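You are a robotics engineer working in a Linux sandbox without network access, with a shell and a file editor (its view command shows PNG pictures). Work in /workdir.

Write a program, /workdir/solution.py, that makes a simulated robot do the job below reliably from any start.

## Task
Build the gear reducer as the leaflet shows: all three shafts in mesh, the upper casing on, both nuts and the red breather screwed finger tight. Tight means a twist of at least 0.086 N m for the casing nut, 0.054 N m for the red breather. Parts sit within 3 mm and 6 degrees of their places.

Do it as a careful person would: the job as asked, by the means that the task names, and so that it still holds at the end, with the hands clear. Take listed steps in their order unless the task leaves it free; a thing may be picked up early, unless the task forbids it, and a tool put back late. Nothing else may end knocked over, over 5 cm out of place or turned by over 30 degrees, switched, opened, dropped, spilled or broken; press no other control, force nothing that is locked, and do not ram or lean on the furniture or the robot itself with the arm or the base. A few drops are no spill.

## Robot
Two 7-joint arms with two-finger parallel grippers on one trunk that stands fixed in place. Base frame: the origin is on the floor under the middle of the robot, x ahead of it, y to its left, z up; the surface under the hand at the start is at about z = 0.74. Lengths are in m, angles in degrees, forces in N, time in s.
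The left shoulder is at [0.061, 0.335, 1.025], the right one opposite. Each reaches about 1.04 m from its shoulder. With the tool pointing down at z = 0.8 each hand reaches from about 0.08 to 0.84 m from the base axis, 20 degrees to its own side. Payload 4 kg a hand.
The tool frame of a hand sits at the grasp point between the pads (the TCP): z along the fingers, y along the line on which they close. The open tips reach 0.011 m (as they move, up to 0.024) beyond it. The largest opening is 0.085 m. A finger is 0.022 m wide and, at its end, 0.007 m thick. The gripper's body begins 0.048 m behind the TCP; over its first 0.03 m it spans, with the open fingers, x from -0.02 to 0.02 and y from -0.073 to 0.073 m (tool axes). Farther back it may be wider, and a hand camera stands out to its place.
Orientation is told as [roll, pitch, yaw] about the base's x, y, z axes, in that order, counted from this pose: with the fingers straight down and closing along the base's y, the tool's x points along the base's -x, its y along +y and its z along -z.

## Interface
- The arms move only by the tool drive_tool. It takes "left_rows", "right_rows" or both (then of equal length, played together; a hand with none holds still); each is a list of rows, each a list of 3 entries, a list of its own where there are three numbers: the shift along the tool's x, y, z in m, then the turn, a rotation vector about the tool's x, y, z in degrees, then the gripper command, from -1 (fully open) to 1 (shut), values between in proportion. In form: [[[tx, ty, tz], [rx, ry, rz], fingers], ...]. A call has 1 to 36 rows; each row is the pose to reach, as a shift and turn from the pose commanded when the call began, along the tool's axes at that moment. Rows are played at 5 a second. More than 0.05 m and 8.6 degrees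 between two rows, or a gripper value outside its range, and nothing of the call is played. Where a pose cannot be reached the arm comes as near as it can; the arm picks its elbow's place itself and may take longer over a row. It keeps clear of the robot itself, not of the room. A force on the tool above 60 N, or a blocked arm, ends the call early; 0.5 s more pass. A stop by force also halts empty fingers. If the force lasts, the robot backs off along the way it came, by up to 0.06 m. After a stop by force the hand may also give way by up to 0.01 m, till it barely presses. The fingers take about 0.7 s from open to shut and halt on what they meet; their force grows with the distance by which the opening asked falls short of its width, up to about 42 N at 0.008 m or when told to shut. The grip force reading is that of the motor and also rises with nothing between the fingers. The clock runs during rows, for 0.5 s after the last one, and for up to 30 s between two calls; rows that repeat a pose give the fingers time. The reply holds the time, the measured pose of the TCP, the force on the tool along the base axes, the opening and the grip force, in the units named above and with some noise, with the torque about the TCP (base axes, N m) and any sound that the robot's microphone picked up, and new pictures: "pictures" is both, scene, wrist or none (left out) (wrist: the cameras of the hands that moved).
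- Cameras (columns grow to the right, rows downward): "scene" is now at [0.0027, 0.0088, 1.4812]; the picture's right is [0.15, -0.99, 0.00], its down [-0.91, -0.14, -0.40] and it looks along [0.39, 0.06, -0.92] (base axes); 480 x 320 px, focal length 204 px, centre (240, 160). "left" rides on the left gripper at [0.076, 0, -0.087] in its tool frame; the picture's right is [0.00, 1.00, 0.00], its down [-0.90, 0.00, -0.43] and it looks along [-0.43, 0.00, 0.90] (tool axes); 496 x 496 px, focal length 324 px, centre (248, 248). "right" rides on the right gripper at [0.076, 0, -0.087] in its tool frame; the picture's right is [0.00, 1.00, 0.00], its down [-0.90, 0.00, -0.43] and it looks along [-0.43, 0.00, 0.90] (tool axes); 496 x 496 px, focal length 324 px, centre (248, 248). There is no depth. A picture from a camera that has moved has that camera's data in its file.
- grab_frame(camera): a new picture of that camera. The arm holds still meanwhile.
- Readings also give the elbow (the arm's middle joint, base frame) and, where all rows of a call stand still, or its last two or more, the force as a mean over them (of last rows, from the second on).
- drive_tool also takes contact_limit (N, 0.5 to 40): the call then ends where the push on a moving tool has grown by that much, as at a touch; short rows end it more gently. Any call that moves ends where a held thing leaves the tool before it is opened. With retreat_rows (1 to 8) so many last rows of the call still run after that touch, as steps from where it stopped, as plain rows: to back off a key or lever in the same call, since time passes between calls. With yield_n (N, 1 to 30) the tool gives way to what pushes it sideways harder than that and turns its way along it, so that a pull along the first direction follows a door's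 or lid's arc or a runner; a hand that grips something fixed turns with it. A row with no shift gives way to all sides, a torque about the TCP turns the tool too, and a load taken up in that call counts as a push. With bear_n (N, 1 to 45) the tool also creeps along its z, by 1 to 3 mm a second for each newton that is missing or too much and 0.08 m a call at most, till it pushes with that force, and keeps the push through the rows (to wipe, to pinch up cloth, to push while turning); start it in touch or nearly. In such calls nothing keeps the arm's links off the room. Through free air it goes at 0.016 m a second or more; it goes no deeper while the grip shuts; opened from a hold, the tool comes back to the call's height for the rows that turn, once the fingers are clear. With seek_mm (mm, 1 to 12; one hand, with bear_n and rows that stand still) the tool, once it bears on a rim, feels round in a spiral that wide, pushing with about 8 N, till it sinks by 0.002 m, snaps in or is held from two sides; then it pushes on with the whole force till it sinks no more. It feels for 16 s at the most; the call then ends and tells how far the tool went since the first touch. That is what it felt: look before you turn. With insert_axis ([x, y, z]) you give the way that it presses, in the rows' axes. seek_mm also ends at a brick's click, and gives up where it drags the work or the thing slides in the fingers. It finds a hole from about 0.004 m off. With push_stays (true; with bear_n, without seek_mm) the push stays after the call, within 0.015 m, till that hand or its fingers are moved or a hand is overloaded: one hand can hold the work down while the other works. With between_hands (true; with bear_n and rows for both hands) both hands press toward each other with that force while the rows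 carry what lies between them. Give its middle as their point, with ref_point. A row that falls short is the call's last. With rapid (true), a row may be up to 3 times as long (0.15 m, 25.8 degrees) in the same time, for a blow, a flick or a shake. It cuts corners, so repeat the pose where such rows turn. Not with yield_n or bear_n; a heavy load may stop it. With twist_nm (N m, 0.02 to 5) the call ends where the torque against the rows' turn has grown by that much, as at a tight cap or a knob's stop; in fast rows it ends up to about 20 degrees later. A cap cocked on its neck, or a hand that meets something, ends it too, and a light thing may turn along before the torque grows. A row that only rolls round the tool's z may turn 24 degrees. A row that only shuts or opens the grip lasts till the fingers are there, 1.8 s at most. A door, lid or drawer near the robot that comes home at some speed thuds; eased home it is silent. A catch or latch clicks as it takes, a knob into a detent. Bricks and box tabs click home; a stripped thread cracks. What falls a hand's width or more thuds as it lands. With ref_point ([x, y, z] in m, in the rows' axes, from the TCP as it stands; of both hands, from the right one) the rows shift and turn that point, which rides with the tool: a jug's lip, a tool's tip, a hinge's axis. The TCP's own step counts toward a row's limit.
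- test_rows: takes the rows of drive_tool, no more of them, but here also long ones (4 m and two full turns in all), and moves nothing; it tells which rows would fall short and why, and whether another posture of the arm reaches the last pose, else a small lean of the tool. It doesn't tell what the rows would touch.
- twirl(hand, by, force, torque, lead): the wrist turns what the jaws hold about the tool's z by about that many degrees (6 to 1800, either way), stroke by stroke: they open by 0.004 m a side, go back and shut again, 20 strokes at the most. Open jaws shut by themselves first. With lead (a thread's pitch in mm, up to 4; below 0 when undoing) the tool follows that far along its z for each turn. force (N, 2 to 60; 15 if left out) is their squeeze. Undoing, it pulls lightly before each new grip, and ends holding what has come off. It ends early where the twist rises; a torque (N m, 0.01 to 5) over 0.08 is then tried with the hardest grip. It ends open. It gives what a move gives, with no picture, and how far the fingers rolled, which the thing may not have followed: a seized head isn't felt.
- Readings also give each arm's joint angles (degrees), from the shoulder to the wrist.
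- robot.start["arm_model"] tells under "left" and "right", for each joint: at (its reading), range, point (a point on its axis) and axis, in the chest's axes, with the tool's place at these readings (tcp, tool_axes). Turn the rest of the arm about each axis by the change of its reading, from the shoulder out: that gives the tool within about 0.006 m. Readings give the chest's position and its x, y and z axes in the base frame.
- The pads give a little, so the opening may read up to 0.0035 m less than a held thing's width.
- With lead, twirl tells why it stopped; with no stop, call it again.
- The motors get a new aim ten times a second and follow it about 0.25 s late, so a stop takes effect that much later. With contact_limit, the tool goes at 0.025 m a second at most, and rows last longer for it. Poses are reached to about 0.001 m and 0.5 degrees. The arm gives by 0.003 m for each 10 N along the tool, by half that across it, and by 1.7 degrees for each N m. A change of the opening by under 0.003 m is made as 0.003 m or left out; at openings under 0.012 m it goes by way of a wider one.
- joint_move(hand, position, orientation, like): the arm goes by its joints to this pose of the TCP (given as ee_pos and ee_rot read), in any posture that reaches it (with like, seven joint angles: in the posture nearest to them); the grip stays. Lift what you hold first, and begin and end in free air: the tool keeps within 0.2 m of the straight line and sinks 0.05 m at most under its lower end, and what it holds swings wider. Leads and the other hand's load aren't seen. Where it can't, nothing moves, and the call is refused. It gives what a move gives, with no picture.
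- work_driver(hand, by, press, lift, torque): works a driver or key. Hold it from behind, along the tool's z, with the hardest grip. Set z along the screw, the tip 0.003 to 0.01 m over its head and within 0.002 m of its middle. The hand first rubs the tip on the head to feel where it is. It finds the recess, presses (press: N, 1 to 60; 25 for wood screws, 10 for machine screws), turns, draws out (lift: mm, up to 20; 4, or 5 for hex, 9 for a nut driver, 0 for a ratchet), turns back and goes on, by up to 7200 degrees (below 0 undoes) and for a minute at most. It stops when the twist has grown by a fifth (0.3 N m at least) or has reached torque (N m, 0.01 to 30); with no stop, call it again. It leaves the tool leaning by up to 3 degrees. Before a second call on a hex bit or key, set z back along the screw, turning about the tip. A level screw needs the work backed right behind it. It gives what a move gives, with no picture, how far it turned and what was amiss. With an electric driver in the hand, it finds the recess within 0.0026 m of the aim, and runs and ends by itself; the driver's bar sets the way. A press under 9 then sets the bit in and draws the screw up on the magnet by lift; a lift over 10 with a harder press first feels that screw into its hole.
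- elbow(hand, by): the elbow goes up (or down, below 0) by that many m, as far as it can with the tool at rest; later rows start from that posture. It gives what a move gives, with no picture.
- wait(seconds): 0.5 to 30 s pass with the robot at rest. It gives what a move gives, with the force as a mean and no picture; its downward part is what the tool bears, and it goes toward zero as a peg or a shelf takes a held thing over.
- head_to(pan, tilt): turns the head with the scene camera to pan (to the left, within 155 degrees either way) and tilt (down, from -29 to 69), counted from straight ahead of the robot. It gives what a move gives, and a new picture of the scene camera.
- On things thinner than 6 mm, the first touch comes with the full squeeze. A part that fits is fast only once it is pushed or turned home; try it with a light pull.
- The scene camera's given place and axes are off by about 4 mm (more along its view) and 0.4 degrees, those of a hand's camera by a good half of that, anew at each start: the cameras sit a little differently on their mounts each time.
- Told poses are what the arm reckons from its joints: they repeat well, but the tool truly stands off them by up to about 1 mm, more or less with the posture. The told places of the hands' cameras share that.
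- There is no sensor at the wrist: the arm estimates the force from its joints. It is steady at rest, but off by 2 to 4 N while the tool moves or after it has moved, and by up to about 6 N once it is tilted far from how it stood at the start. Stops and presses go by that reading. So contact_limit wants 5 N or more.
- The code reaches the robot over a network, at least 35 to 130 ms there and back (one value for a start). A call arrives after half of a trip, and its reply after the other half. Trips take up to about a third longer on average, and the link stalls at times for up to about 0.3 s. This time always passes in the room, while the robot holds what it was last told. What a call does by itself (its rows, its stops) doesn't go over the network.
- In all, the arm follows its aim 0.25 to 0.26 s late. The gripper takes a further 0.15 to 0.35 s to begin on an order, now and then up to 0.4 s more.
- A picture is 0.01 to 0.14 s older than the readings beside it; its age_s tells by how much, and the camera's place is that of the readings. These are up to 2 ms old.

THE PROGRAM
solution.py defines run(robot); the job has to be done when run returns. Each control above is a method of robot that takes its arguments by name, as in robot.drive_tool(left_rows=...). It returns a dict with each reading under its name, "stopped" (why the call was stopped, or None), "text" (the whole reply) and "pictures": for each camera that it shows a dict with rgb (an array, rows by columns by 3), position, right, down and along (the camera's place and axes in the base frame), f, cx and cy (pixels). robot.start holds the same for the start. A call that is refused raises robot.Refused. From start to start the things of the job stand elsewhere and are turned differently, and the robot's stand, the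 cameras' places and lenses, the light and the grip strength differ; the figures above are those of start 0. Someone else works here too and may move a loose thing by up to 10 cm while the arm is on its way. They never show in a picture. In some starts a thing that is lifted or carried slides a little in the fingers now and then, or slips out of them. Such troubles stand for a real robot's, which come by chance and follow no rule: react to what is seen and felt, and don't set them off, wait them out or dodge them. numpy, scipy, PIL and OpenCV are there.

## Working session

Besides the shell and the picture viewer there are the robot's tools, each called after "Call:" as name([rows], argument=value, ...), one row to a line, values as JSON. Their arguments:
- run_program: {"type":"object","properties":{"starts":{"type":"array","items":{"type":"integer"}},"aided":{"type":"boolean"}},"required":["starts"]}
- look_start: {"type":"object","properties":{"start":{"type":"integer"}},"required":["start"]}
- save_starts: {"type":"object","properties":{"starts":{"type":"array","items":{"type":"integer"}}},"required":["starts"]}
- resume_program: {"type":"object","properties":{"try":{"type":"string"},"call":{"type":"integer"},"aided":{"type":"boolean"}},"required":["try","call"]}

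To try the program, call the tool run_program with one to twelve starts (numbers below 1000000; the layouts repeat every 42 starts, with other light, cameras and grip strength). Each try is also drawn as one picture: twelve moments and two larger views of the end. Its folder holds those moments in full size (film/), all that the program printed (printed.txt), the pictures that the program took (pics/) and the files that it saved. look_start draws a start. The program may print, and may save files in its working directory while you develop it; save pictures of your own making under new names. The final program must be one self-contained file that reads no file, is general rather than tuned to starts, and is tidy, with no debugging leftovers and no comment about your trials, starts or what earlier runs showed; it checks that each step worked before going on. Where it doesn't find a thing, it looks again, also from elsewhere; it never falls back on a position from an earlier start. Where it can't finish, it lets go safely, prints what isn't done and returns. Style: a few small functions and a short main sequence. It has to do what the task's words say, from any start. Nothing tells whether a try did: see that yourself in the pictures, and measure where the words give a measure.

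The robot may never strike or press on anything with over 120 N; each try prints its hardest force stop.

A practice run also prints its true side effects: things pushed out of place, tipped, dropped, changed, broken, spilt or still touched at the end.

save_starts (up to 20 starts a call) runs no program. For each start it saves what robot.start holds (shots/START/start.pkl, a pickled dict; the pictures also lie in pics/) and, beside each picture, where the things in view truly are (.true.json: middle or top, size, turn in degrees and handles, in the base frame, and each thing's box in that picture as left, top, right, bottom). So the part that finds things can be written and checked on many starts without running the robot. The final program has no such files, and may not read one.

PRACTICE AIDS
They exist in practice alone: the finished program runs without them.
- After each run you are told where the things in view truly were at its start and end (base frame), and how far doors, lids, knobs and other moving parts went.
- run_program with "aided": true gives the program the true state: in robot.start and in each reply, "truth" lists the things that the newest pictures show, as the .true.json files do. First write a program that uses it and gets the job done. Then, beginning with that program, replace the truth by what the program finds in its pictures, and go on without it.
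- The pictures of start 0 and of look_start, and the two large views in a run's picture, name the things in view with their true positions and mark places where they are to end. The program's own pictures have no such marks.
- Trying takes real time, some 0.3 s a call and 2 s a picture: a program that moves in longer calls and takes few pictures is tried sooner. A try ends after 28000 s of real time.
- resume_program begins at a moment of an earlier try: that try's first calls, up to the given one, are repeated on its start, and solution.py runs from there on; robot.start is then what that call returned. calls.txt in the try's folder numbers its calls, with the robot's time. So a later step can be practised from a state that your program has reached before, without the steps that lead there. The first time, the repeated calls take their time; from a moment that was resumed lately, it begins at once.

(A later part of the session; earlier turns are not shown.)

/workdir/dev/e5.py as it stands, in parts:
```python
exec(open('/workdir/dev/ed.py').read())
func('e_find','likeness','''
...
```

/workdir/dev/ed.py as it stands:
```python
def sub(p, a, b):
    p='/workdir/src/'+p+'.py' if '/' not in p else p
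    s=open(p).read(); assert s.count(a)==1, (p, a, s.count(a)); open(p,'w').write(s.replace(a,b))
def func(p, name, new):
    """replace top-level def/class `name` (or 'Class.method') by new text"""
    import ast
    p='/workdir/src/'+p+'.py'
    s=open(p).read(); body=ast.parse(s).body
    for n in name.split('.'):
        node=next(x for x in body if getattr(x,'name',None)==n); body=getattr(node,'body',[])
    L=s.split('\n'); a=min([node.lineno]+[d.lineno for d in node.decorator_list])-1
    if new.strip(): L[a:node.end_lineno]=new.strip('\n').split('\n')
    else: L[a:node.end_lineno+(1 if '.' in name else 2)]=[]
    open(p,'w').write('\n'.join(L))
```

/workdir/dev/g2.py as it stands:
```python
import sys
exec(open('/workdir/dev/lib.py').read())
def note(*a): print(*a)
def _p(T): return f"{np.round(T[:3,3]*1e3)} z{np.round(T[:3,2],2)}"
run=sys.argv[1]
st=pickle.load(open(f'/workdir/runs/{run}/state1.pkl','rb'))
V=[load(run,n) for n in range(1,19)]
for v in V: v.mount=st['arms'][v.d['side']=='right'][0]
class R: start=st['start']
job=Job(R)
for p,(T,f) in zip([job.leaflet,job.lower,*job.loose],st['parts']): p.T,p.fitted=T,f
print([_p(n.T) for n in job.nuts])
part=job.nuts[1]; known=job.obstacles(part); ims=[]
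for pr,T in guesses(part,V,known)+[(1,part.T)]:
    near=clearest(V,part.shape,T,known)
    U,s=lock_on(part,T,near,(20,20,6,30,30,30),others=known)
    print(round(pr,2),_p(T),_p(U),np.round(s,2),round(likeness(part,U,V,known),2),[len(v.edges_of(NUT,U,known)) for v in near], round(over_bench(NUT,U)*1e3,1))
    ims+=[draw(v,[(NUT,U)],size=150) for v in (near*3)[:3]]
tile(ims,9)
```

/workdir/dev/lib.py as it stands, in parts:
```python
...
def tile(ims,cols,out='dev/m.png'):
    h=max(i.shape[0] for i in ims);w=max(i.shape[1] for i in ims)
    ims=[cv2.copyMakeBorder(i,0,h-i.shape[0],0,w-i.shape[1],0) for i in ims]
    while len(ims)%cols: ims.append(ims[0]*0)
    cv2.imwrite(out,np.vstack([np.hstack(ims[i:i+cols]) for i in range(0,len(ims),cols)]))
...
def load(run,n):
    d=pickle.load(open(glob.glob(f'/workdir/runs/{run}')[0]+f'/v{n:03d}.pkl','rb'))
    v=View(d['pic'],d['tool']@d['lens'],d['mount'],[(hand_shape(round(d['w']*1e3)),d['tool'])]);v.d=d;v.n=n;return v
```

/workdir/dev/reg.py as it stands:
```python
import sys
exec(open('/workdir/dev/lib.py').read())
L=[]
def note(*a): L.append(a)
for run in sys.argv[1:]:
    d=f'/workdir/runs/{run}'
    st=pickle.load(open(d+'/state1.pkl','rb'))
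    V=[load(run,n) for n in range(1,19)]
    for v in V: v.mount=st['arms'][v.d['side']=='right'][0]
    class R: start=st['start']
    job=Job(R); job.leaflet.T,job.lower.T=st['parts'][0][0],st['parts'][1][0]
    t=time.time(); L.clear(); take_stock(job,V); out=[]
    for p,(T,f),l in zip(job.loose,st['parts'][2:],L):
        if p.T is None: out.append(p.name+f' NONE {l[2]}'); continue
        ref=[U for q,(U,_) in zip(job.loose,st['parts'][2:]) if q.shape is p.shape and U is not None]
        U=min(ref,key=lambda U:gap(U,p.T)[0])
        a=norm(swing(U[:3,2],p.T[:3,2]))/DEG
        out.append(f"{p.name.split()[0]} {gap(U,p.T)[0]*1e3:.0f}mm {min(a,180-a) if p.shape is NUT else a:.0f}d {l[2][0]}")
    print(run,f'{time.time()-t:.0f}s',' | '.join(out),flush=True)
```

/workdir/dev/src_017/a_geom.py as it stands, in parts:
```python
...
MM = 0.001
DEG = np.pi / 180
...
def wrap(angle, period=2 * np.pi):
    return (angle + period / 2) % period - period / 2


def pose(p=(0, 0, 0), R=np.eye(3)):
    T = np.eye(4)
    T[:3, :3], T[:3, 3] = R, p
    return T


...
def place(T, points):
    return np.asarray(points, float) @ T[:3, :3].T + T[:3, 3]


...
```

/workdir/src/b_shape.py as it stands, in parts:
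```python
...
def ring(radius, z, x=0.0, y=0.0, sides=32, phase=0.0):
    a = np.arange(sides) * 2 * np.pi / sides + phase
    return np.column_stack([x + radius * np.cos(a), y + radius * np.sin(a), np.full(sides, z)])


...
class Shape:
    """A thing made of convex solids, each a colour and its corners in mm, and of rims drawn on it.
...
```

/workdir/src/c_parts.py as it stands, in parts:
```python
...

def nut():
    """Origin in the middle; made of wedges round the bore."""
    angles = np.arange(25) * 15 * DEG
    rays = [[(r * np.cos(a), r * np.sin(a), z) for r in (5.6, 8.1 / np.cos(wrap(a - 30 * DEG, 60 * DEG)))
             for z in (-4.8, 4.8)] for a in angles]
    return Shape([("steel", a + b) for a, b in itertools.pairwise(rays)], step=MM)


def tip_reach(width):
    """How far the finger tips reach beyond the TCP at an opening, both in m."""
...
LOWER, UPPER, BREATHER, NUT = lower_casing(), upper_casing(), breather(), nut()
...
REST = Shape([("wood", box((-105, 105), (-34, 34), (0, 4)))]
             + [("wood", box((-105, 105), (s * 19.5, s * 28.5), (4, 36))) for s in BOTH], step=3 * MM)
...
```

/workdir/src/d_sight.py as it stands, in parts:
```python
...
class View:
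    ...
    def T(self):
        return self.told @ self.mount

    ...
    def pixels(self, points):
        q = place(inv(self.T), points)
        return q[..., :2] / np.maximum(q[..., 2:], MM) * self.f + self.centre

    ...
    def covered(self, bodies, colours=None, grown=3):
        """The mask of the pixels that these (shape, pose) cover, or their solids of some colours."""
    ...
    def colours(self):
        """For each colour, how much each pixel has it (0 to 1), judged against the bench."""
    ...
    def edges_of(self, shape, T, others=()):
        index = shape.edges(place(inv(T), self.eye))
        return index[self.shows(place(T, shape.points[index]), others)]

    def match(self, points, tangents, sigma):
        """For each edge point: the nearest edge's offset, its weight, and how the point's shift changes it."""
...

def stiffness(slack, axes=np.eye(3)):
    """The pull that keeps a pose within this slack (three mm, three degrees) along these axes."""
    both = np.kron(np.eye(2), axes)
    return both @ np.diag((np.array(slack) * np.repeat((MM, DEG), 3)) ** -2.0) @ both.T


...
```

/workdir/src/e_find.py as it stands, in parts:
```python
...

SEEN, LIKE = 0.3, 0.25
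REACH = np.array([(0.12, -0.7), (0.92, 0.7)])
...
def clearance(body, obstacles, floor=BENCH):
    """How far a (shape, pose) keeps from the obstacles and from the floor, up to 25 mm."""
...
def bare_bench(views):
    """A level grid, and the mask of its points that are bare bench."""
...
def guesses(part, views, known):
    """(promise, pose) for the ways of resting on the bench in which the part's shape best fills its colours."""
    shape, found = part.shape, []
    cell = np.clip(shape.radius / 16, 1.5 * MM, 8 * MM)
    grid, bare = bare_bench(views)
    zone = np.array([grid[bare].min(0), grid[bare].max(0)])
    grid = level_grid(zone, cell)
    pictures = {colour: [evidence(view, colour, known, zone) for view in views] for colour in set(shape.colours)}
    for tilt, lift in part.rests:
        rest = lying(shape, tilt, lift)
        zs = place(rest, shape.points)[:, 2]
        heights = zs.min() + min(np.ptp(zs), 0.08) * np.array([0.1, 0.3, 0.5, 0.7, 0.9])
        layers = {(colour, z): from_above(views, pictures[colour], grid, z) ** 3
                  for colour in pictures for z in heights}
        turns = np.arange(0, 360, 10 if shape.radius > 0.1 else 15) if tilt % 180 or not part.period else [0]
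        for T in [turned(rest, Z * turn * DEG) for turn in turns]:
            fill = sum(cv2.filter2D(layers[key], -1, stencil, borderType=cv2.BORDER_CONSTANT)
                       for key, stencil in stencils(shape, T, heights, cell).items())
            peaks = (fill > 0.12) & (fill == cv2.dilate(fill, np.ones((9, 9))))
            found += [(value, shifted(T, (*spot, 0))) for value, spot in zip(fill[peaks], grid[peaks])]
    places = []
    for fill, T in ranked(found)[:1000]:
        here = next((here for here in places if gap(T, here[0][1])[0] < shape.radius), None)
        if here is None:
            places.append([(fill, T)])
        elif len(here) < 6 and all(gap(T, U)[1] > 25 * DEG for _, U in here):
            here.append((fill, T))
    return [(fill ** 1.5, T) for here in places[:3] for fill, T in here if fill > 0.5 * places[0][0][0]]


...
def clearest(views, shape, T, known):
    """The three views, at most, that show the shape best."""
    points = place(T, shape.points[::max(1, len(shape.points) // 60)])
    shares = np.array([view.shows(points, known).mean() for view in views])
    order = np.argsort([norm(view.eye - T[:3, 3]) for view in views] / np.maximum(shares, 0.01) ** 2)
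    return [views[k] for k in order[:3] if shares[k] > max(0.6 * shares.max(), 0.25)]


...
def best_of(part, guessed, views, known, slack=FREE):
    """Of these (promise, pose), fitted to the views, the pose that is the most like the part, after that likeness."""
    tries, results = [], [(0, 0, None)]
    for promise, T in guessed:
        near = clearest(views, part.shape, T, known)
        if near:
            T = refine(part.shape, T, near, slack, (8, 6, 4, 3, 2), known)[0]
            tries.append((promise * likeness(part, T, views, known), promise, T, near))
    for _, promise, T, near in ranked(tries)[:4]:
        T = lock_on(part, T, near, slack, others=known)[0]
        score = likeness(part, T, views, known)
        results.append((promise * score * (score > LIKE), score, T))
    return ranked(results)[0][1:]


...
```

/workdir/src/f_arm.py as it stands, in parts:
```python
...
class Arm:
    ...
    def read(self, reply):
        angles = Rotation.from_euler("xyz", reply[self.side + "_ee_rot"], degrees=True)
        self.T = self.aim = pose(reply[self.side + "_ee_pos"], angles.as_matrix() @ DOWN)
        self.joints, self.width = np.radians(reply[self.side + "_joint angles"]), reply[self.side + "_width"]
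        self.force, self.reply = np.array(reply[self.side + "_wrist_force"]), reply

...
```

View /workdir/dev/m.png

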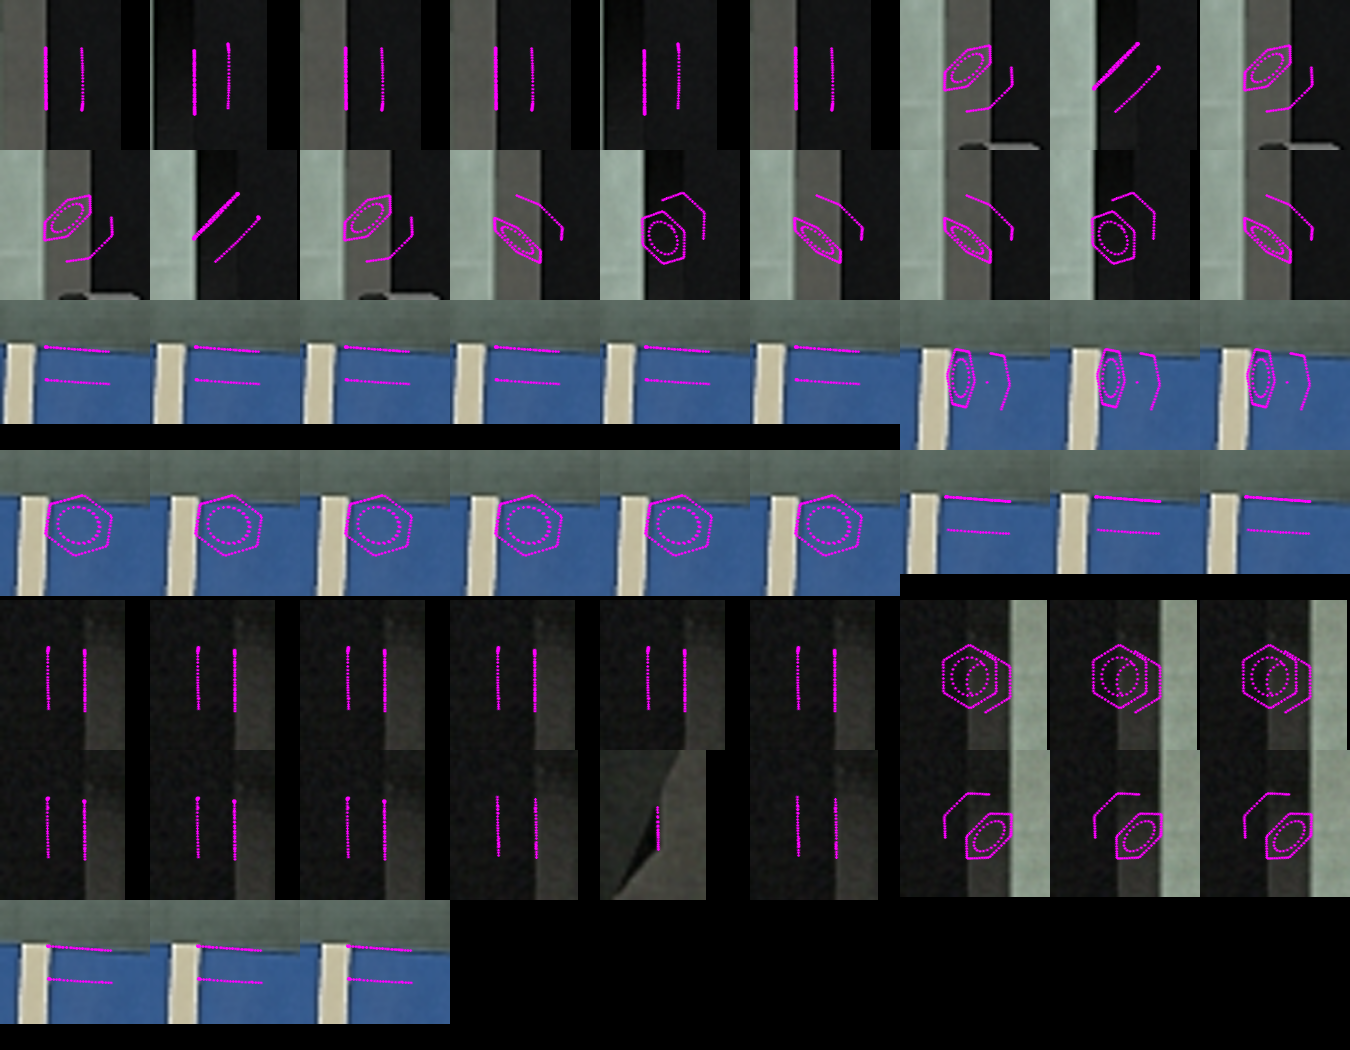

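```bash
cd /workdir && cat > dev/g3.py <<'E'
import sys
exec(open('/workdir/dev/lib.py').read())
run=sys.argv[1]
V=[load(run,n) for n in range(1,19)]
seen={}
for v in V:
    for t in v.d['truth'] or []:
        if 'nut' in t['name']: seen[tuple(np.round(t.get('middle') or t.get('top'),3))]=t
print(seen.keys()); ims=[]
for p in seen:
    for v in V:
        u=v.pixels(np.array([p]))[0]
        if 20<u[0]<476 and 20<u[1]<476:
            lo=(u-20).astype(int); ims.append(cv2.resize(v.rgb[lo[1]:lo[1]+40,lo[0]:lo[0]+40,::-1],None,fx=4,fy=4,interpolation=cv2.INTER_CUBIC)); cv2.putText(ims[-1],str(v.n),(3,16),0,0.6,(0,255,255),2)
tile(ims,8)
E
python3 dev/g3.py 016_start3
```

```text
Traceback (most recent call last):
  File "/workdir/dev/g3.py", line 8, in <module>
    if 'nut' in t['name']: seen[tuple(np.round(t.get('middle') or t.get('top'),3))]=t
                                      ~~~~~~~~^^^^^^^^^^^^^^^^^^^^^^^^^^^^^^^^^^^
TypeError: unsupported operand type(s) for *: 'NoneType' and 'float'
```

View /workdir/dev/m.png

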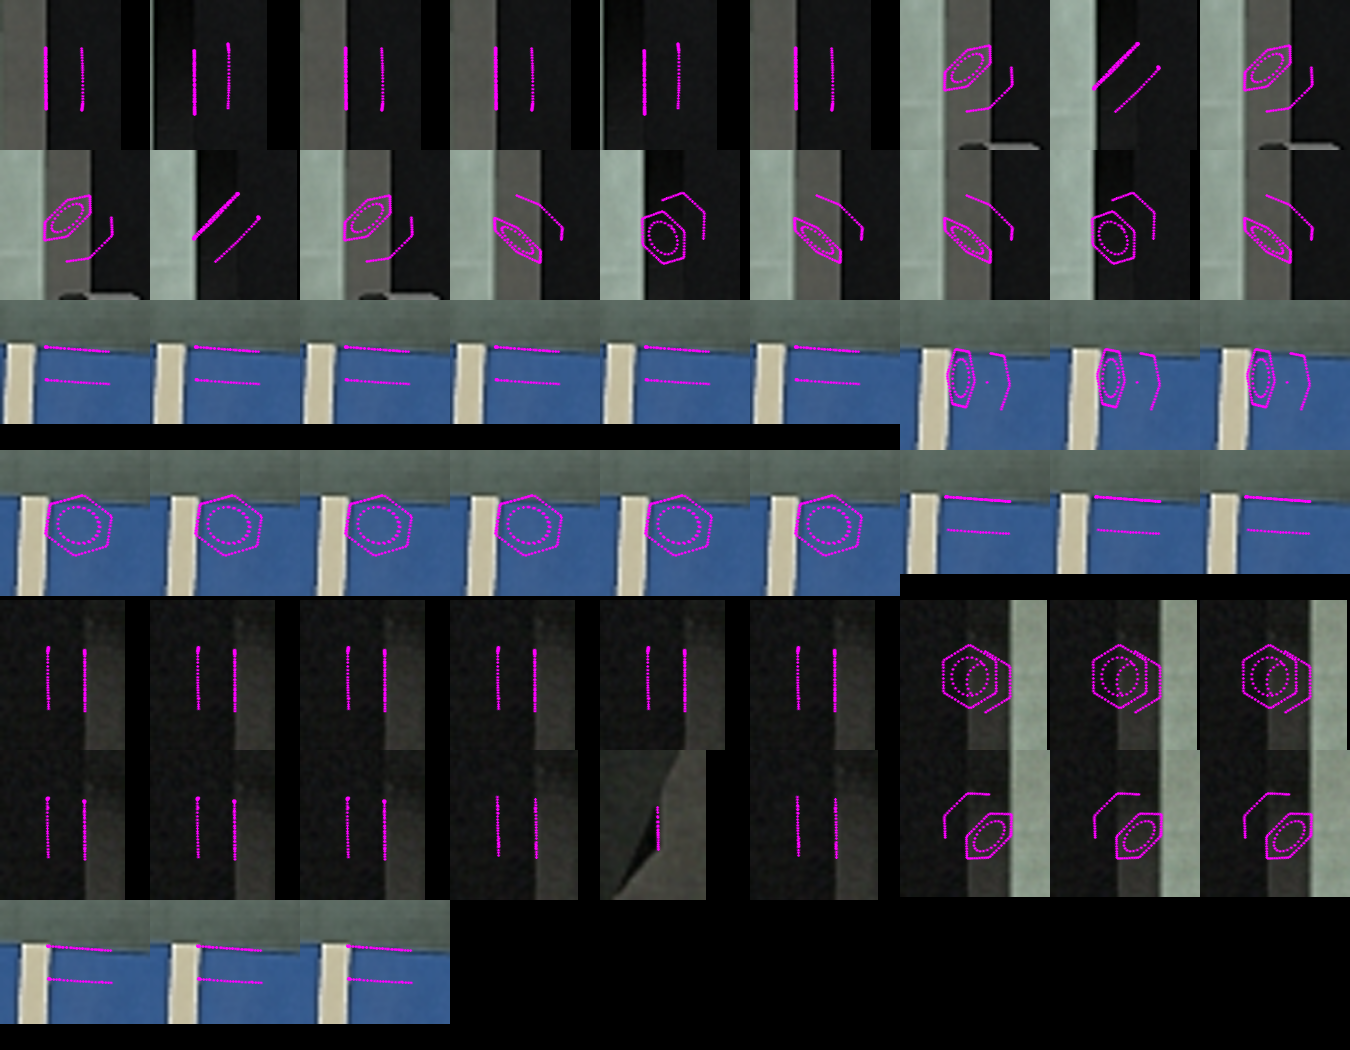

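```bash
cd /workdir && python3 - <<'E'
import pickle
d=pickle.load(open('runs/016_start3/v002.pkl','rb')); print(d['truth'])
E
sed -i "s/t.get('middle') or t.get('top')/next(x for k,x in t.items() if isinstance(x,list) and len(x)==3)/" dev/g3.py; python3 dev/g3.py 016_start3
```

```text
[{'name': 'output shaft', 'centre': [0.595, 0.126, 0.762], 'size': [0.064, 0.086, 0.064], 'yaw': -80.0, 'tilt': 25, 'foot_top_z': [0.715, 0.809]}, {'name': 'countershaft', 'centre': [0.291, 0.148, 0.772], 'size': [0.064, 0.057, 0.064], 'yaw': 77.0, 'tilt': 0, 'foot_top_z': [0.74, 0.804]}, {'name': 'pinion shaft', 'centre': [0.408, 0.299, 0.782], 'size': [0.034, 0.084, 0.034], 'yaw': -82.0, 'tilt': 0, 'foot_top_z': [0.764, 0.799]}, {'name': 'upper casing', 'centre': [0.282, -0.085, 0.764], 'size': [0.228, 0.066, 0.048], 'yaw': -96.0, 'tilt': 0, 'foot_top_z': [0.74, 0.788]}, {'name': 'casing nut', 'centre': [0.485, -0.375, 0.745], 'size': [0.02, 0.017, 0.01], 'yaw': 68.0, 'tilt': 0, 'foot_top_z': [0.74, 0.75]}, {'name': 'red breather', 'centre': [0.537, -0.07, 0.75], 'size': [0.022, 0.02, 0.026], 'yaw': -92.0, 'tilt': 88, 'foot_top_z': [0.739, 0.76]}, {'name': 'shaft rest', 'centre': [0.433, 0.224, 0.758], 'size': [0.21, 0.068, 0.036], 'yaw': -82.0, 'tilt': 0, 'foot_top_z': [0.74, 0.776]}, {'name': 'plug block', 'centre': [0.395, -0.38, 0.746], 'size': [0.05, 0.044, 0.012], 'yaw': -90.0, 'tilt': 0, 'foot_top_z': [0.74, 0.752]}, {'name': 'leaflet', 'centre': [0.818, -0.039, 0.873], 'size': [0.42, 0.193, 0.265], 'yaw': -92.0, 'tilt': 0, 'foot_top_z': [0.74, 1.005]}]
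dict_keys([(np.float64(0.485), np.float64(-0.375), np.float64(0.745)), (np.float64(0.272), np.float64(-0.368), np.float64(0.745))])
```

View /workdir/dev/m.png

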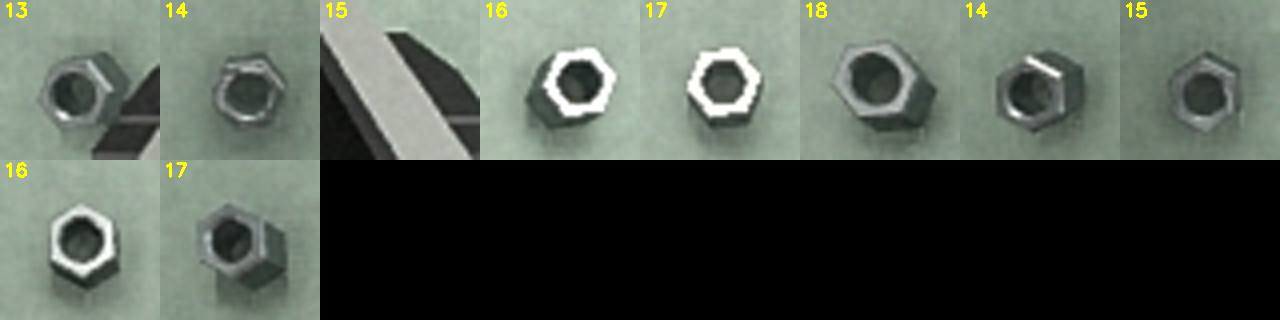

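```bash
cd /workdir && cat > dev/e6.py <<'E'
exec(open('/workdir/dev/ed.py').read())
func('c_parts','nut','''
def nut():
    """Origin in the middle; made of wedges round the bore."""
    def wedge(middle):
        return [(r * np.cos(a), r * np.sin(a), z) for a in (middle + np.array([-7.5, 0, 7.5])) * DEG
                for r in (5.6, 8.1 / np.cos(wrap(a - 30 * DEG, 60 * DEG))) for z in (-4.8, 4.8)]

    return Shape([("steel", wedge(middle)) for middle in range(0, 360, 15)], step=MM)
''')
sub('e_find','zone = np.array([grid[bare].min(0), grid[bare].max(0)])','zone = np.array([grid[bare].min(0) + 0.01, grid[bare].max(0) - 0.01])')
sub('e_find','for here in places[:3] for','for here in places[:5] for')
E
python3 dev/e6.py; python3 - <<'E'
s=open('/workdir/dev/reg.py').read()
s=s.replace("""        U=min(ref,key""","""        if p.shape is NUT: ref=[pose(t['centre']) for v in V for t in v.d['truth'] or [] if 'nut' in t['name']]
        U=min(ref,key""")
open('/workdir/dev/reg.py','w').write(s)
E
(OMP_NUM_THREADS=1 python3 dev/reg.py 017_start{2,4,8,13,19} > dev/o1.txt 2>&1 &) ; OMP_NUM_THREADS=1 python3 dev/reg.py 016_start{1,3,6,12,25,28}; cat dev/o1.txt; ls runs/013_start10 | grep -v '^v' 
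```

```text
016_start1 43s upper 0mm 0d 0.7 | shaft 0mm 0d 0.53 | plug 0mm 0d 0.67 | output 0mm 0d 0.37 | pinion 0mm 0d 0.42 | countershaft 0mm 1d 0.39 | red 0mm 1d 0.49 | casing 1mm 2d 0.59 | casing 0mm 2d 0.59
016_start3 47s upper 0mm 0d 0.74 | shaft 0mm 0d 0.57 | plug 0mm 0d 0.68 | output 0mm 0d 0.45 | pinion 0mm 0d 0.43 | countershaft 0mm 0d 0.45 | red 0mm 0d 0.52 | casing 720mm 71d 0.55 | casing 0mm 3d 0.47
016_start6 42s upper 0mm 0d 0.7 | shaft 0mm 0d 0.57 | plug 0mm 0d 0.7 | output 0mm 0d 0.39 | pinion 0mm 0d 0.48 | countershaft 0mm 0d 0.43 | red 0mm 0d 0.48 | casing 1mm 1d 0.64 | casing 1mm 3d 0.51
016_start12 40s upper 0mm 0d 0.64 | shaft 0mm 0d 0.55 | plug 0mm 0d 0.68 | output 0mm 0d 0.39 | pinion 1mm 2d 0.43 | countershaft 0mm 0d 0.48 | red 0mm 0d 0.44 | casing 1mm 4d 0.63 | casing 1mm 4d 0.59
016_start25 47s upper 0mm 0d 0.68 | shaft 0mm 0d 0.52 | plug 0mm 0d 0.74 | output 0mm 0d 0.37 | pinion 0mm 0d 0.39 | countershaft 0mm 0d 0.4 | red 0mm 0d 0.44 | casing 1mm 10d 0.61 | casing 1mm 6d 0.66
016_start28 46s upper 0mm 0d 0.66 | shaft 0mm 0d 0.45 | plug 0mm 0d 0.66 | output 0mm 0d 0.33 | pinion 0mm 0d 0.37 | countershaft 0mm 0d 0.34 | red 0mm 0d 0.44 | casing 1mm 5d 0.64 | casing 0mm 4d 0.61
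017_start2 47s upper 0mm 0d 0.7 | shaft 0mm 0d 0.51 | plug 0mm 0d 0.7 | output 0mm 0d 0.41 | pinion 0mm 0d 0.43 | countershaft 0mm 0d 0.41 | red 0mm 0d 0.55 | casing 1mm 1d 0.64 | casing 1mm 3d 0.6
017_start4 51s upper 0mm 0d 0.71 | shaft 0mm 0d 0.57 | plug 0mm 0d 0.63 | output 0mm 0d 0.42 | pinion 0mm 0d 0.45 | countershaft 0mm 0d 0.43 | red 0mm 0d 0.49 | casing 1mm 1d 0.63 | casing 1mm 1d 0.58
017_start8 44s upper 0mm 0d 0.65 | shaft 0mm 0d 0.51 | plug 0mm 0d 0.76 | output 0mm 0d 0.37 | pinion 0mm 0d 0.4 | countershaft 0mm 0d 0.38 | red 0mm 0d 0.46 | casing 1mm 4d 0.55 | casing 1mm 7d 0.58
017_start13 40s upper 0mm 0d 0.67 | shaft 0mm 0d 0.51 | plug 0mm 0d 0.77 | output 0mm 0d 0.38 | pinion 0mm 0d 0.41 | countershaft 0mm 0d 0.39 | red 0mm 0d 0.44 | casing 0mm 3d 0.69 | casing 1mm 3d 0.58
017_start19 43s upper 0mm 0d 0.66 | shaft 0mm 0d 0.49 | plug 0mm 0d 0.72 | output 0mm 0d 0.38 | pinion 0mm 0d 0.43 | countershaft 0mm 0d 0.41 | red 0mm 0d 0.46 | casing 1mm 7d 0.63 | casing 1mm 1d 0.59
calls.txt
film
film.png
log.txt
pics
printed.txt
q.pkl
solution.py
state_cal.pkl
```

```bash
cd /workdir && sed -i "s/^print(\[_p(n.T) for n in job.nuts\])/job.nuts[0].T=None; print(bare_bench(V)[0][bare_bench(V)[1]].min(0),bare_bench(V)[0][bare_bench(V)[1]].max(0))/" dev/g2.py && python3 dev/g2.py 016_start3; python3 - <<'E'
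exec(open('/workdir/dev/lib.py').read())
V=[load('016_start3',n) for n in range(1,19)]
grid,bare=bare_bench(V)
a=cv2.resize(bare.astype(np.uint8)*255,None,fx=4,fy=4,interpolation=0)
ims=[np.dstack([a]*3)]
for n in (13,15,7):
    v=V[n]; ims+=[v.rgb[:,:,::-1], np.dstack([(v.colours['steel']*255).astype(np.uint8)]*3)]
tile(ims,4)
E
```

```text
[ 0.18 -0.7 ] [0.91 0.67]
0.32 [ 486. -377.  749.] z[1. 0. 0.] [ 486. -375.  742.] z[1.   0.07 0.05] [0.34 0.39 0.38] 0 [136, 136, 136] -6.3
0.32 [ 486. -377.  749.] z[-1.  0.  0.] [ 486. -375.  742.] z[-1.   -0.07 -0.05] [0.34 0.39 0.38] 0 [136, 136, 136] -6.3
0.31 [ 486. -377.  745.] z[0. 0. 1.] [ 485. -375.  745.] z[0.03 0.05 1.  ] [0.4  0.64 0.62] 0.47 [148, 146, 144] -0.4
0.29 [ 486. -375.  749.] z[-0.71  0.71  0.  ] [ 485. -374.  746.] z[-0.52  0.81  0.27] [0.31 0.34 0.35] 0.28 [136, 136, 136] -3.6
0.29 [ 486. -375.  749.] z[ 0.71 -0.71  0.  ] [ 485. -374.  746.] z[ 0.52 -0.81 -0.27] [0.31 0.34 0.35] 0.28 [136, 136, 136] -3.6
0.27 [ 486. -377.  749.] z[0.87 0.5  0.  ] [ 485. -375.  744.] z[ 0.98  0.21 -0.03] [0.27 0.4  0.35] 0 [136, 136, 136] -5.7
0.31 [199.  -5. 749.] z[1. 0. 0.] [197.  -0. 745.] z[ 0.94 -0.   -0.33] [0.56 0.56] 0 [136, 100] -5.6
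0.31 [199.  -5. 749.] z[-1.  0.  0.] [197.  -0. 745.] z[-0.94  0.    0.33] [0.56 0.56] 0 [136, 100] -5.6
0.24 [199.  -6. 749.] z[0.87 0.5  0.  ] [197.  -1. 743.] z[ 0.94 -0.01 -0.33] [0.55 0.55] 0 [136, 101] -6.9
0.24 [199.  -6. 749.] z[-0.87 -0.5   0.  ] [197.  -1. 743.] z[-0.94  0.01  0.33] [0.55 0.55] 0 [136, 101] -6.9
0.22 [199.  -5. 749.] z[-0.87  0.5   0.  ] [199.  -2. 751.] z[-0.94  0.    0.33] [0.58 0.53] 0.44 [136, 100] 0.8
0.22 [199.  -5. 749.] z[ 0.87 -0.5   0.  ] [199.  -2. 751.] z[ 0.94 -0.   -0.33] [0.58 0.53] 0.44 [136, 100] 0.8
0.3 [199.   6. 749.] z[1. 0. 0.] [201.   3. 755.] z[ 0.94  0.   -0.33] [0.54 0.57] 0.52 [136, 136] 5.2
0.3 [199.   6. 749.] z[-1.  0.  0.] [201.   3. 755.] z[-0.94 -0.    0.33] [0.54 0.57] 0.52 [136, 136] 5.2
0.23 [199.   7. 749.] z[-0.87  0.5   0.  ] [201.   9. 755.] z[-0.94 -0.    0.33] [0.55 0.55] 0.51 [136, 136] 5.4
0.23 [199.   7. 749.] z[ 0.87 -0.5   0.  ] [201.   9. 755.] z[ 0.94  0.   -0.33] [0.55 0.55] 0.51 [136, 136] 5.4
0.21 [199.   6. 749.] z[0.87 0.5  0.  ] [201.   3. 755.] z[ 0.94  0.   -0.33] [0.54 0.57] 0.52 [137, 136] 4.7
0.21 [199.   6. 749.] z[-0.87 -0.5   0.  ] [201.   3. 755.] z[-0.94 -0.    0.33] [0.54 0.57] 0.52 [137, 136] 4.7
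0.29 [199. 235. 749.] z[1. 0. 0.] [200. 235. 753.] z[ 0.95 -0.01 -0.32] [0.52 0.42] 0.44 [136, 136] 2.8
0.29 [199. 235. 749.] z[-1.  0.  0.] [200. 235. 753.] z[-0.95  0.01  0.32] [0.52 0.42] 0.44 [136, 136] 2.8
0.22 [199. 234. 749.] z[-0.87  0.5   0.  ] [202. 231. 758.] z[-0.95 -0.01  0.32] [0.56 0.38] 0.45 [137, 136] 8.4
0.22 [199. 234. 749.] z[ 0.87 -0.5   0.  ] [202. 231. 758.] z[ 0.95  0.01 -0.32] [0.56 0.38] 0.45 [137, 136] 8.4
0.2 [199. 229. 749.] z[0.87 0.5  0.  ] [205. 232. 767.] z[ 0.95  0.01 -0.31] [0.58 0.38] 0.45 [136, 137] 17.4
0.2 [199. 229. 749.] z[-0.87 -0.5   0.  ] [205. 232. 767.] z[-0.95 -0.01  0.31] [0.58 0.38] 0.45 [136, 137] 17.4
0.28 [201. 342. 749.] z[1. 0. 0.] [198. 340. 749.] z[ 0.94  0.01 -0.33] [0.61] 0.47 [136] -0.4
0.28 [201. 342. 749.] z[-1.  0.  0.] [201. 343. 756.] z[-0.95 -0.01  0.33] [0.59 0.65] 0.56 [136, 85] 6.7
0.25 [199. 343. 745.] z[0. 0. 1.] [197. 346. 753.] z[0.33 0.02 0.94] [0.28 0.39] 0.27 [146, 46] 6.2
0.23 [199. 342. 749.] z[0.87 0.5  0.  ] [198. 340. 749.] z[ 0.95  0.   -0.33] [0.63] 0.47 [136] -1.1
0.23 [199. 342. 749.] z[-0.87 -0.5   0.  ] [198. 340. 749.] z[-0.95 -0.    0.33] [0.63] 0.47 [136] -1.1
0.22 [201. 342. 749.] z[-0.87  0.5   0.  ] [201. 343. 755.] z[-0.95 -0.01  0.33] [0.58 0.65] 0.56 [136, 93] 5.5
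1 [896. 435. 749.] z[-0.09 -0.99  0.09] [896. 435. 749.] z[-0.11 -0.99  0.08] [0.49] 0.49 [101] 0.1
```

View /workdir/dev/m.png

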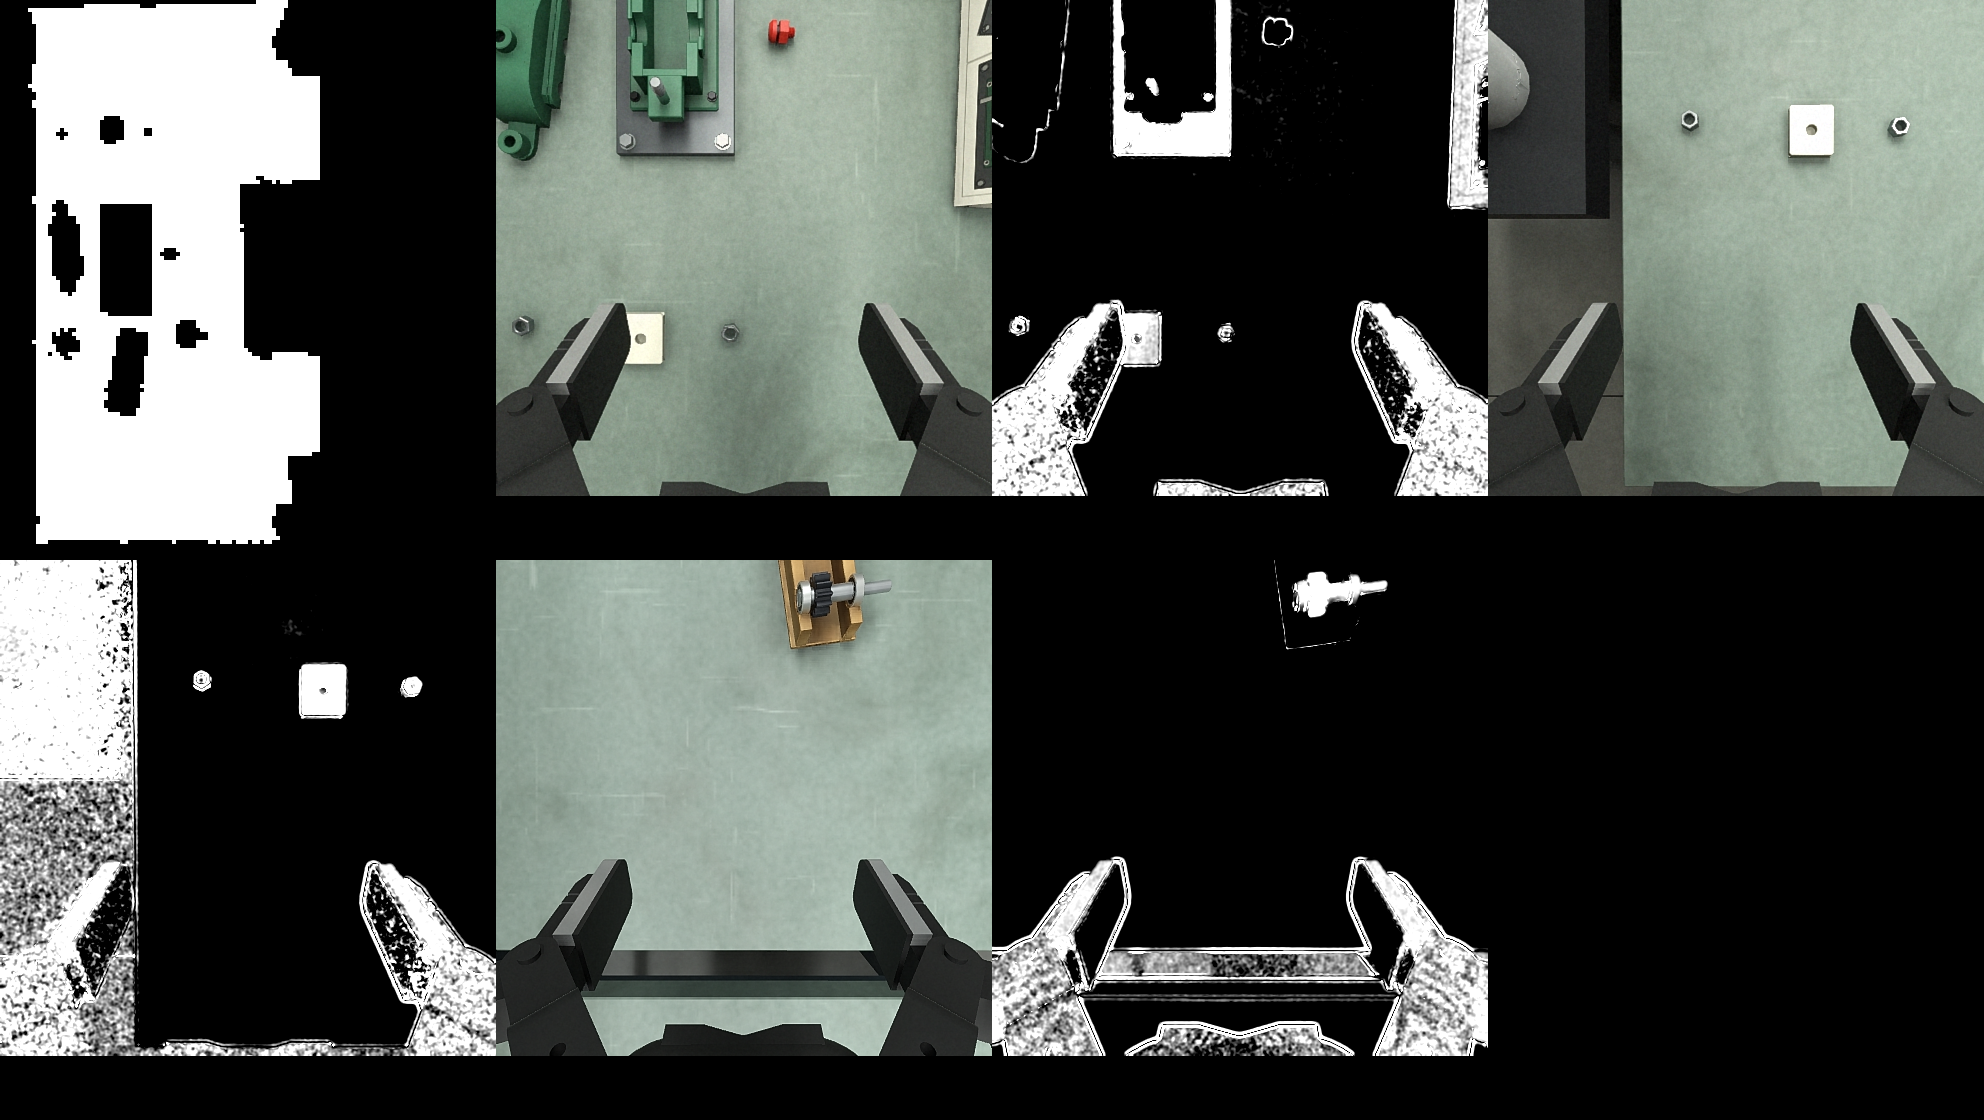

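```bash
cd /workdir && cat > dev/e7.py <<'E'
exec(open('/workdir/dev/ed.py').read())
sub('e_find','zone = np.array([grid[bare].min(0) + 0.01, grid[bare].max(0) - 0.01])','zone = np.percentile(grid[bare], (1, 99), axis=0)')
sub('d_sight','''

def stiffness(''','''
    def edge_support(self, shape, T, others):
        """How well the picture has the shape's edges, in the direction in which it has them least (0 to 1)."""
        index = self.edges_of(shape, T, others)
        if len(index) <= 10:
            return 0
        _, weight, rate = self.match(place(T, shape.points[index]), shape.tangents[index] @ T[:3, :3].T, 1.2)
        shares = (rate @ self.T[:3, :3] @ ring(1, 0, sides=8).T) ** 4
        return np.min(weight @ shares / shares.sum(0))

    def colour_support(self, shape, T):
        """How well the picture has each of the shape's colours where only that one would show (0 to 1)."""
        masks = {colour: self.covered([(shape, T)], {colour}, 0) for colour in set(shape.colours)}
        masks = {colour: mask & (sum(masks.values()) == 1) for colour, mask in masks.items()}
        return np.mean([self.colours[colour][mask].mean() for colour, mask in masks.items() if mask.sum() > 30] or 0)


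def stiffness(''')
func('e_find','likeness','''
def likeness(shape, T, views, known):
    """How well the shape at this pose accounts for the edges and the colours that the views show (0 to 1)."""
    near = clearest(views, shape, T, known)
    solid = [(other, U) for other, U in known if other is not REST and shape is not UPPER]
    if not near or clearance((shape, T), solid) < -4 * MM:
        return 0
    return np.mean([view.edge_support(shape, T, known) * view.colour_support(shape, T) ** 0.5 for view in near])
''')
sub('e_find','promise * likeness(part, T','promise * likeness(part.shape, T')
sub('e_find','score = likeness(part, T','score = likeness(part.shape, T')
sub('e_find','SEEN, LIKE = 0.3, 0.25','SEEN, LIKE = 0.3, 0.2')
E
python3 dev/e7.py; sed -i 's/likeness(part,U/likeness(part.shape,U/' dev/g2.py; python3 dev/g2.py 016_start3 | tail -22; (OMP_NUM_THREADS=1 python3 dev/reg.py 017_start{2,4,8,13,19} > dev/o1.txt 2>&1 &) ; OMP_NUM_THREADS=1 python3 dev/reg.py 016_start{1,3,6,12,25,28}; cat dev/o1.txt
```

```text
0.22 [ 273. -369.  749.] z[-0.97  0.26  0.  ] [ 273. -368.  747.] z[-0.9   0.44  0.  ] [0.39 0.38 0.41] 0.29 [136, 136, 136] -2.6
0.22 [ 273. -369.  749.] z[ 0.97 -0.26  0.  ] [ 273. -368.  747.] z[ 0.9  -0.44 -0.  ] [0.39 0.38 0.41] 0.29 [136, 136, 136] -2.6
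0.21 [ 273. -369.  749.] z[0.97 0.26 0.  ] [ 273. -368.  747.] z[0.87 0.47 0.1 ] [0.31 0.39 0.33] 0.28 [136, 136, 121] -3.1
0.24 [888. 549. 745.] z[0. 0. 1.] [888. 552. 743.] z[-0.58 -0.2   0.79] [0.26] 0 [133] -6.0
0.23 [882. 549. 749.] z[0. 1. 0.] [884. 550. 749.] z[0.08 0.99 0.07] [0.3] 0.21 [136] 0.7
0.23 [882. 549. 749.] z[-0. -1.  0.] [884. 550. 749.] z[-0.08 -0.99 -0.07] [0.3] 0.21 [136] 0.7
0.2 [884. 547. 749.] z[0.97 0.26 0.  ] [880. 548. 749.] z[ 0.82 -0.06  0.58] [0.6] 0.49 [136] -1.5
0.2 [884. 547. 749.] z[-0.97 -0.26  0.  ] [880. 548. 749.] z[-0.82  0.06 -0.58] [0.6] 0.49 [136] -1.5
0.19 [884. 549. 749.] z[0.5  0.87 0.  ] [883. 548. 749.] z[ 0.97 -0.09  0.23] [0.36] 0.23 [136] -1.1
0.22 [ 771. -126.  749.] z[1. 0. 0.] [ 770. -124.  756.] z[ 0.97 -0.01 -0.26] [0.26 0.19 0.05] 0.08 [136, 137, 136] 6.2
0.22 [ 771. -126.  749.] z[-1.  0.  0.] [ 770. -124.  756.] z[-0.97  0.01  0.26] [0.26 0.19 0.05] 0.08 [136, 137, 136] 6.2
0.15 [ 771. -126.  749.] z[-0.87  0.5   0.  ] [ 770. -127.  753.] z[-0.81  0.59  0.03] [0.11 0.06 0.22] 0.02 [136, 137, 118] 3.9
0.15 [ 771. -126.  749.] z[ 0.87 -0.5   0.  ] [ 770. -127.  753.] z[ 0.81 -0.59 -0.03] [0.11 0.06 0.22] 0.02 [136, 137, 118] 3.9
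0.15 [ 771. -126.  749.] z[0.87 0.5  0.  ] [ 771. -129.  753.] z[ 0.95  0.21 -0.22] [0.14 0.2  0.06] 0.03 [136, 136, 136] 3.7
0.15 [ 771. -126.  749.] z[-0.87 -0.5   0.  ] [ 771. -129.  753.] z[-0.95 -0.21  0.22] [0.14 0.2  0.06] 0.03 [136, 136, 136] 3.7
0.21 [549. -71. 749.] z[1. 0. 0.] [547. -75. 752.] z[ 0.95  0.11 -0.29] [0.23 0.24 0.42] 0.08 [113, 95, 115] 2.5
0.21 [549. -71. 749.] z[-1.  0.  0.] [547. -75. 752.] z[-0.95 -0.11  0.29] [0.23 0.24 0.42] 0.08 [113, 95, 115] 2.5
0.18 [548. -72. 749.] z[-0.87  0.5   0.  ] [544. -73. 746.] z[-0.95 -0.01  0.3 ] [0.23 0.28 0.31] 0 [91, 86, 94] -3.9
0.18 [548. -72. 749.] z[ 0.87 -0.5   0.  ] [544. -73. 746.] z[ 0.95  0.01 -0.3 ] [0.23 0.28 0.31] 0 [91, 86, 94] -3.9
0.17 [548. -69. 749.] z[0.71 0.71 0.  ] [543. -70. 745.] z[ 0.14  0.99 -0.03] [0.32 0.24 0.27] 0 [49, 68, 72] -4.4
0.17 [548. -69. 749.] z[-0.71 -0.71  0.  ] [543. -70. 745.] z[-0.14 -0.99  0.03] [0.32 0.24 0.27] 0 [49, 68, 72] -4.4
1 [896. 435. 749.] z[-0.09 -0.99  0.09] [896. 435. 749.] z[-0.11 -0.99  0.08] [0.49] 0.39 [101] 0.1
016_start1 43s upper 0mm 0d 0.69 | shaft 0mm 0d 0.53 | plug 0mm 0d 0.65 | output 0mm 0d 0.39 | pinion 0mm 0d 0.43 | countershaft 0mm 1d 0.37 | red 0mm 1d 0.45 | casing 1mm 2d 0.54 | casing 0mm 2d 0.55
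016_start3 46s upper 0mm 0d 0.68 | shaft 0mm 0d 0.56 | plug 0mm 0d 0.64 | output 0mm 0d 0.46 | pinion 0mm 0d 0.45 | countershaft 0mm 0d 0.46 | red 0mm 0d 0.5 | casing 0mm 3d 0.43 | casing 1mm 8d 0.44
016_start6 42s upper 0mm 0d 0.69 | shaft 0mm 0d 0.59 | plug 0mm 0d 0.67 | output 0mm 0d 0.36 | pinion 0mm 0d 0.49 | countershaft 0mm 0d 0.42 | red 0mm 0d 0.48 | casing 1mm 1d 0.57 | casing 1mm 3d 0.47
016_start12 40s upper 0mm 0d 0.63 | shaft 0mm 0d 0.52 | plug 0mm 0d 0.65 | output 0mm 0d 0.41 | pinion 1mm 2d 0.44 | countershaft 0mm 0d 0.5 | red 0mm 0d 0.44 | casing 1mm 4d 0.57 | casing 1mm 4d 0.54
016_start25 47s upper 0mm 0d 0.66 | shaft 0mm 0d 0.53 | plug 0mm 0d 0.71 | output 0mm 0d 0.39 | pinion 0mm 0d 0.39 | countershaft 0mm 0d 0.42 | red 0mm 0d 0.44 | casing 1mm 10d 0.56 | casing 1mm 6d 0.58
016_start28 46s upper 0mm 0d 0.66 | shaft 0mm 0d 0.47 | plug 0mm 0d 0.62 | output 0mm 0d 0.34 | pinion 0mm 0d 0.38 | countershaft 0mm 0d 0.35 | red 0mm 0d 0.43 | casing 1mm 5d 0.58 | casing 0mm 4d 0.55
017_start2 48s upper 0mm 0d 0.69 | shaft 0mm 0d 0.53 | plug 0mm 0d 0.66 | output 0mm 0d 0.42 | pinion 0mm 0d 0.45 | countershaft 0mm 0d 0.39 | red 0mm 0d 0.52 | casing 1mm 1d 0.6 | casing 1mm 3d 0.54
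017_start4 50s upper 0mm 0d 0.7 | shaft 0mm 0d 0.55 | plug 0mm 0d 0.61 | output 0mm 0d 0.43 | pinion 0mm 0d 0.46 | countershaft 0mm 0d 0.4 | red 0mm 0d 0.47 | casing 1mm 1d 0.58 | casing 1mm 1d 0.54
017_start8 45s upper 0mm 0d 0.65 | shaft 0mm 0d 0.52 | plug 0mm 0d 0.76 | output 0mm 0d 0.38 | pinion 0mm 0d 0.41 | countershaft 0mm 0d 0.36 | red 0mm 0d 0.44 | casing 1mm 7d 0.54 | casing 1mm 4d 0.49
017_start13 40s upper 0mm 0d 0.66 | shaft 0mm 0d 0.51 | plug 0mm 0d 0.76 | output 0mm 0d 0.39 | pinion 0mm 0d 0.4 | countershaft 0mm 0d 0.36 | red 0mm 0d 0.43 | casing 0mm 3d 0.63 | casing 1mm 3d 0.53
017_start19 42s upper 0mm 0d 0.61 | shaft 0mm 0d 0.5 | plug 0mm 0d 0.71 | output 0mm 0d 0.39 | pinion 0mm 0d 0.43 | countershaft 0mm 0d 0.41 | red 0mm 0d 0.45 | casing 1mm 7d 0.56 | casing 1mm 1d 0.56
```

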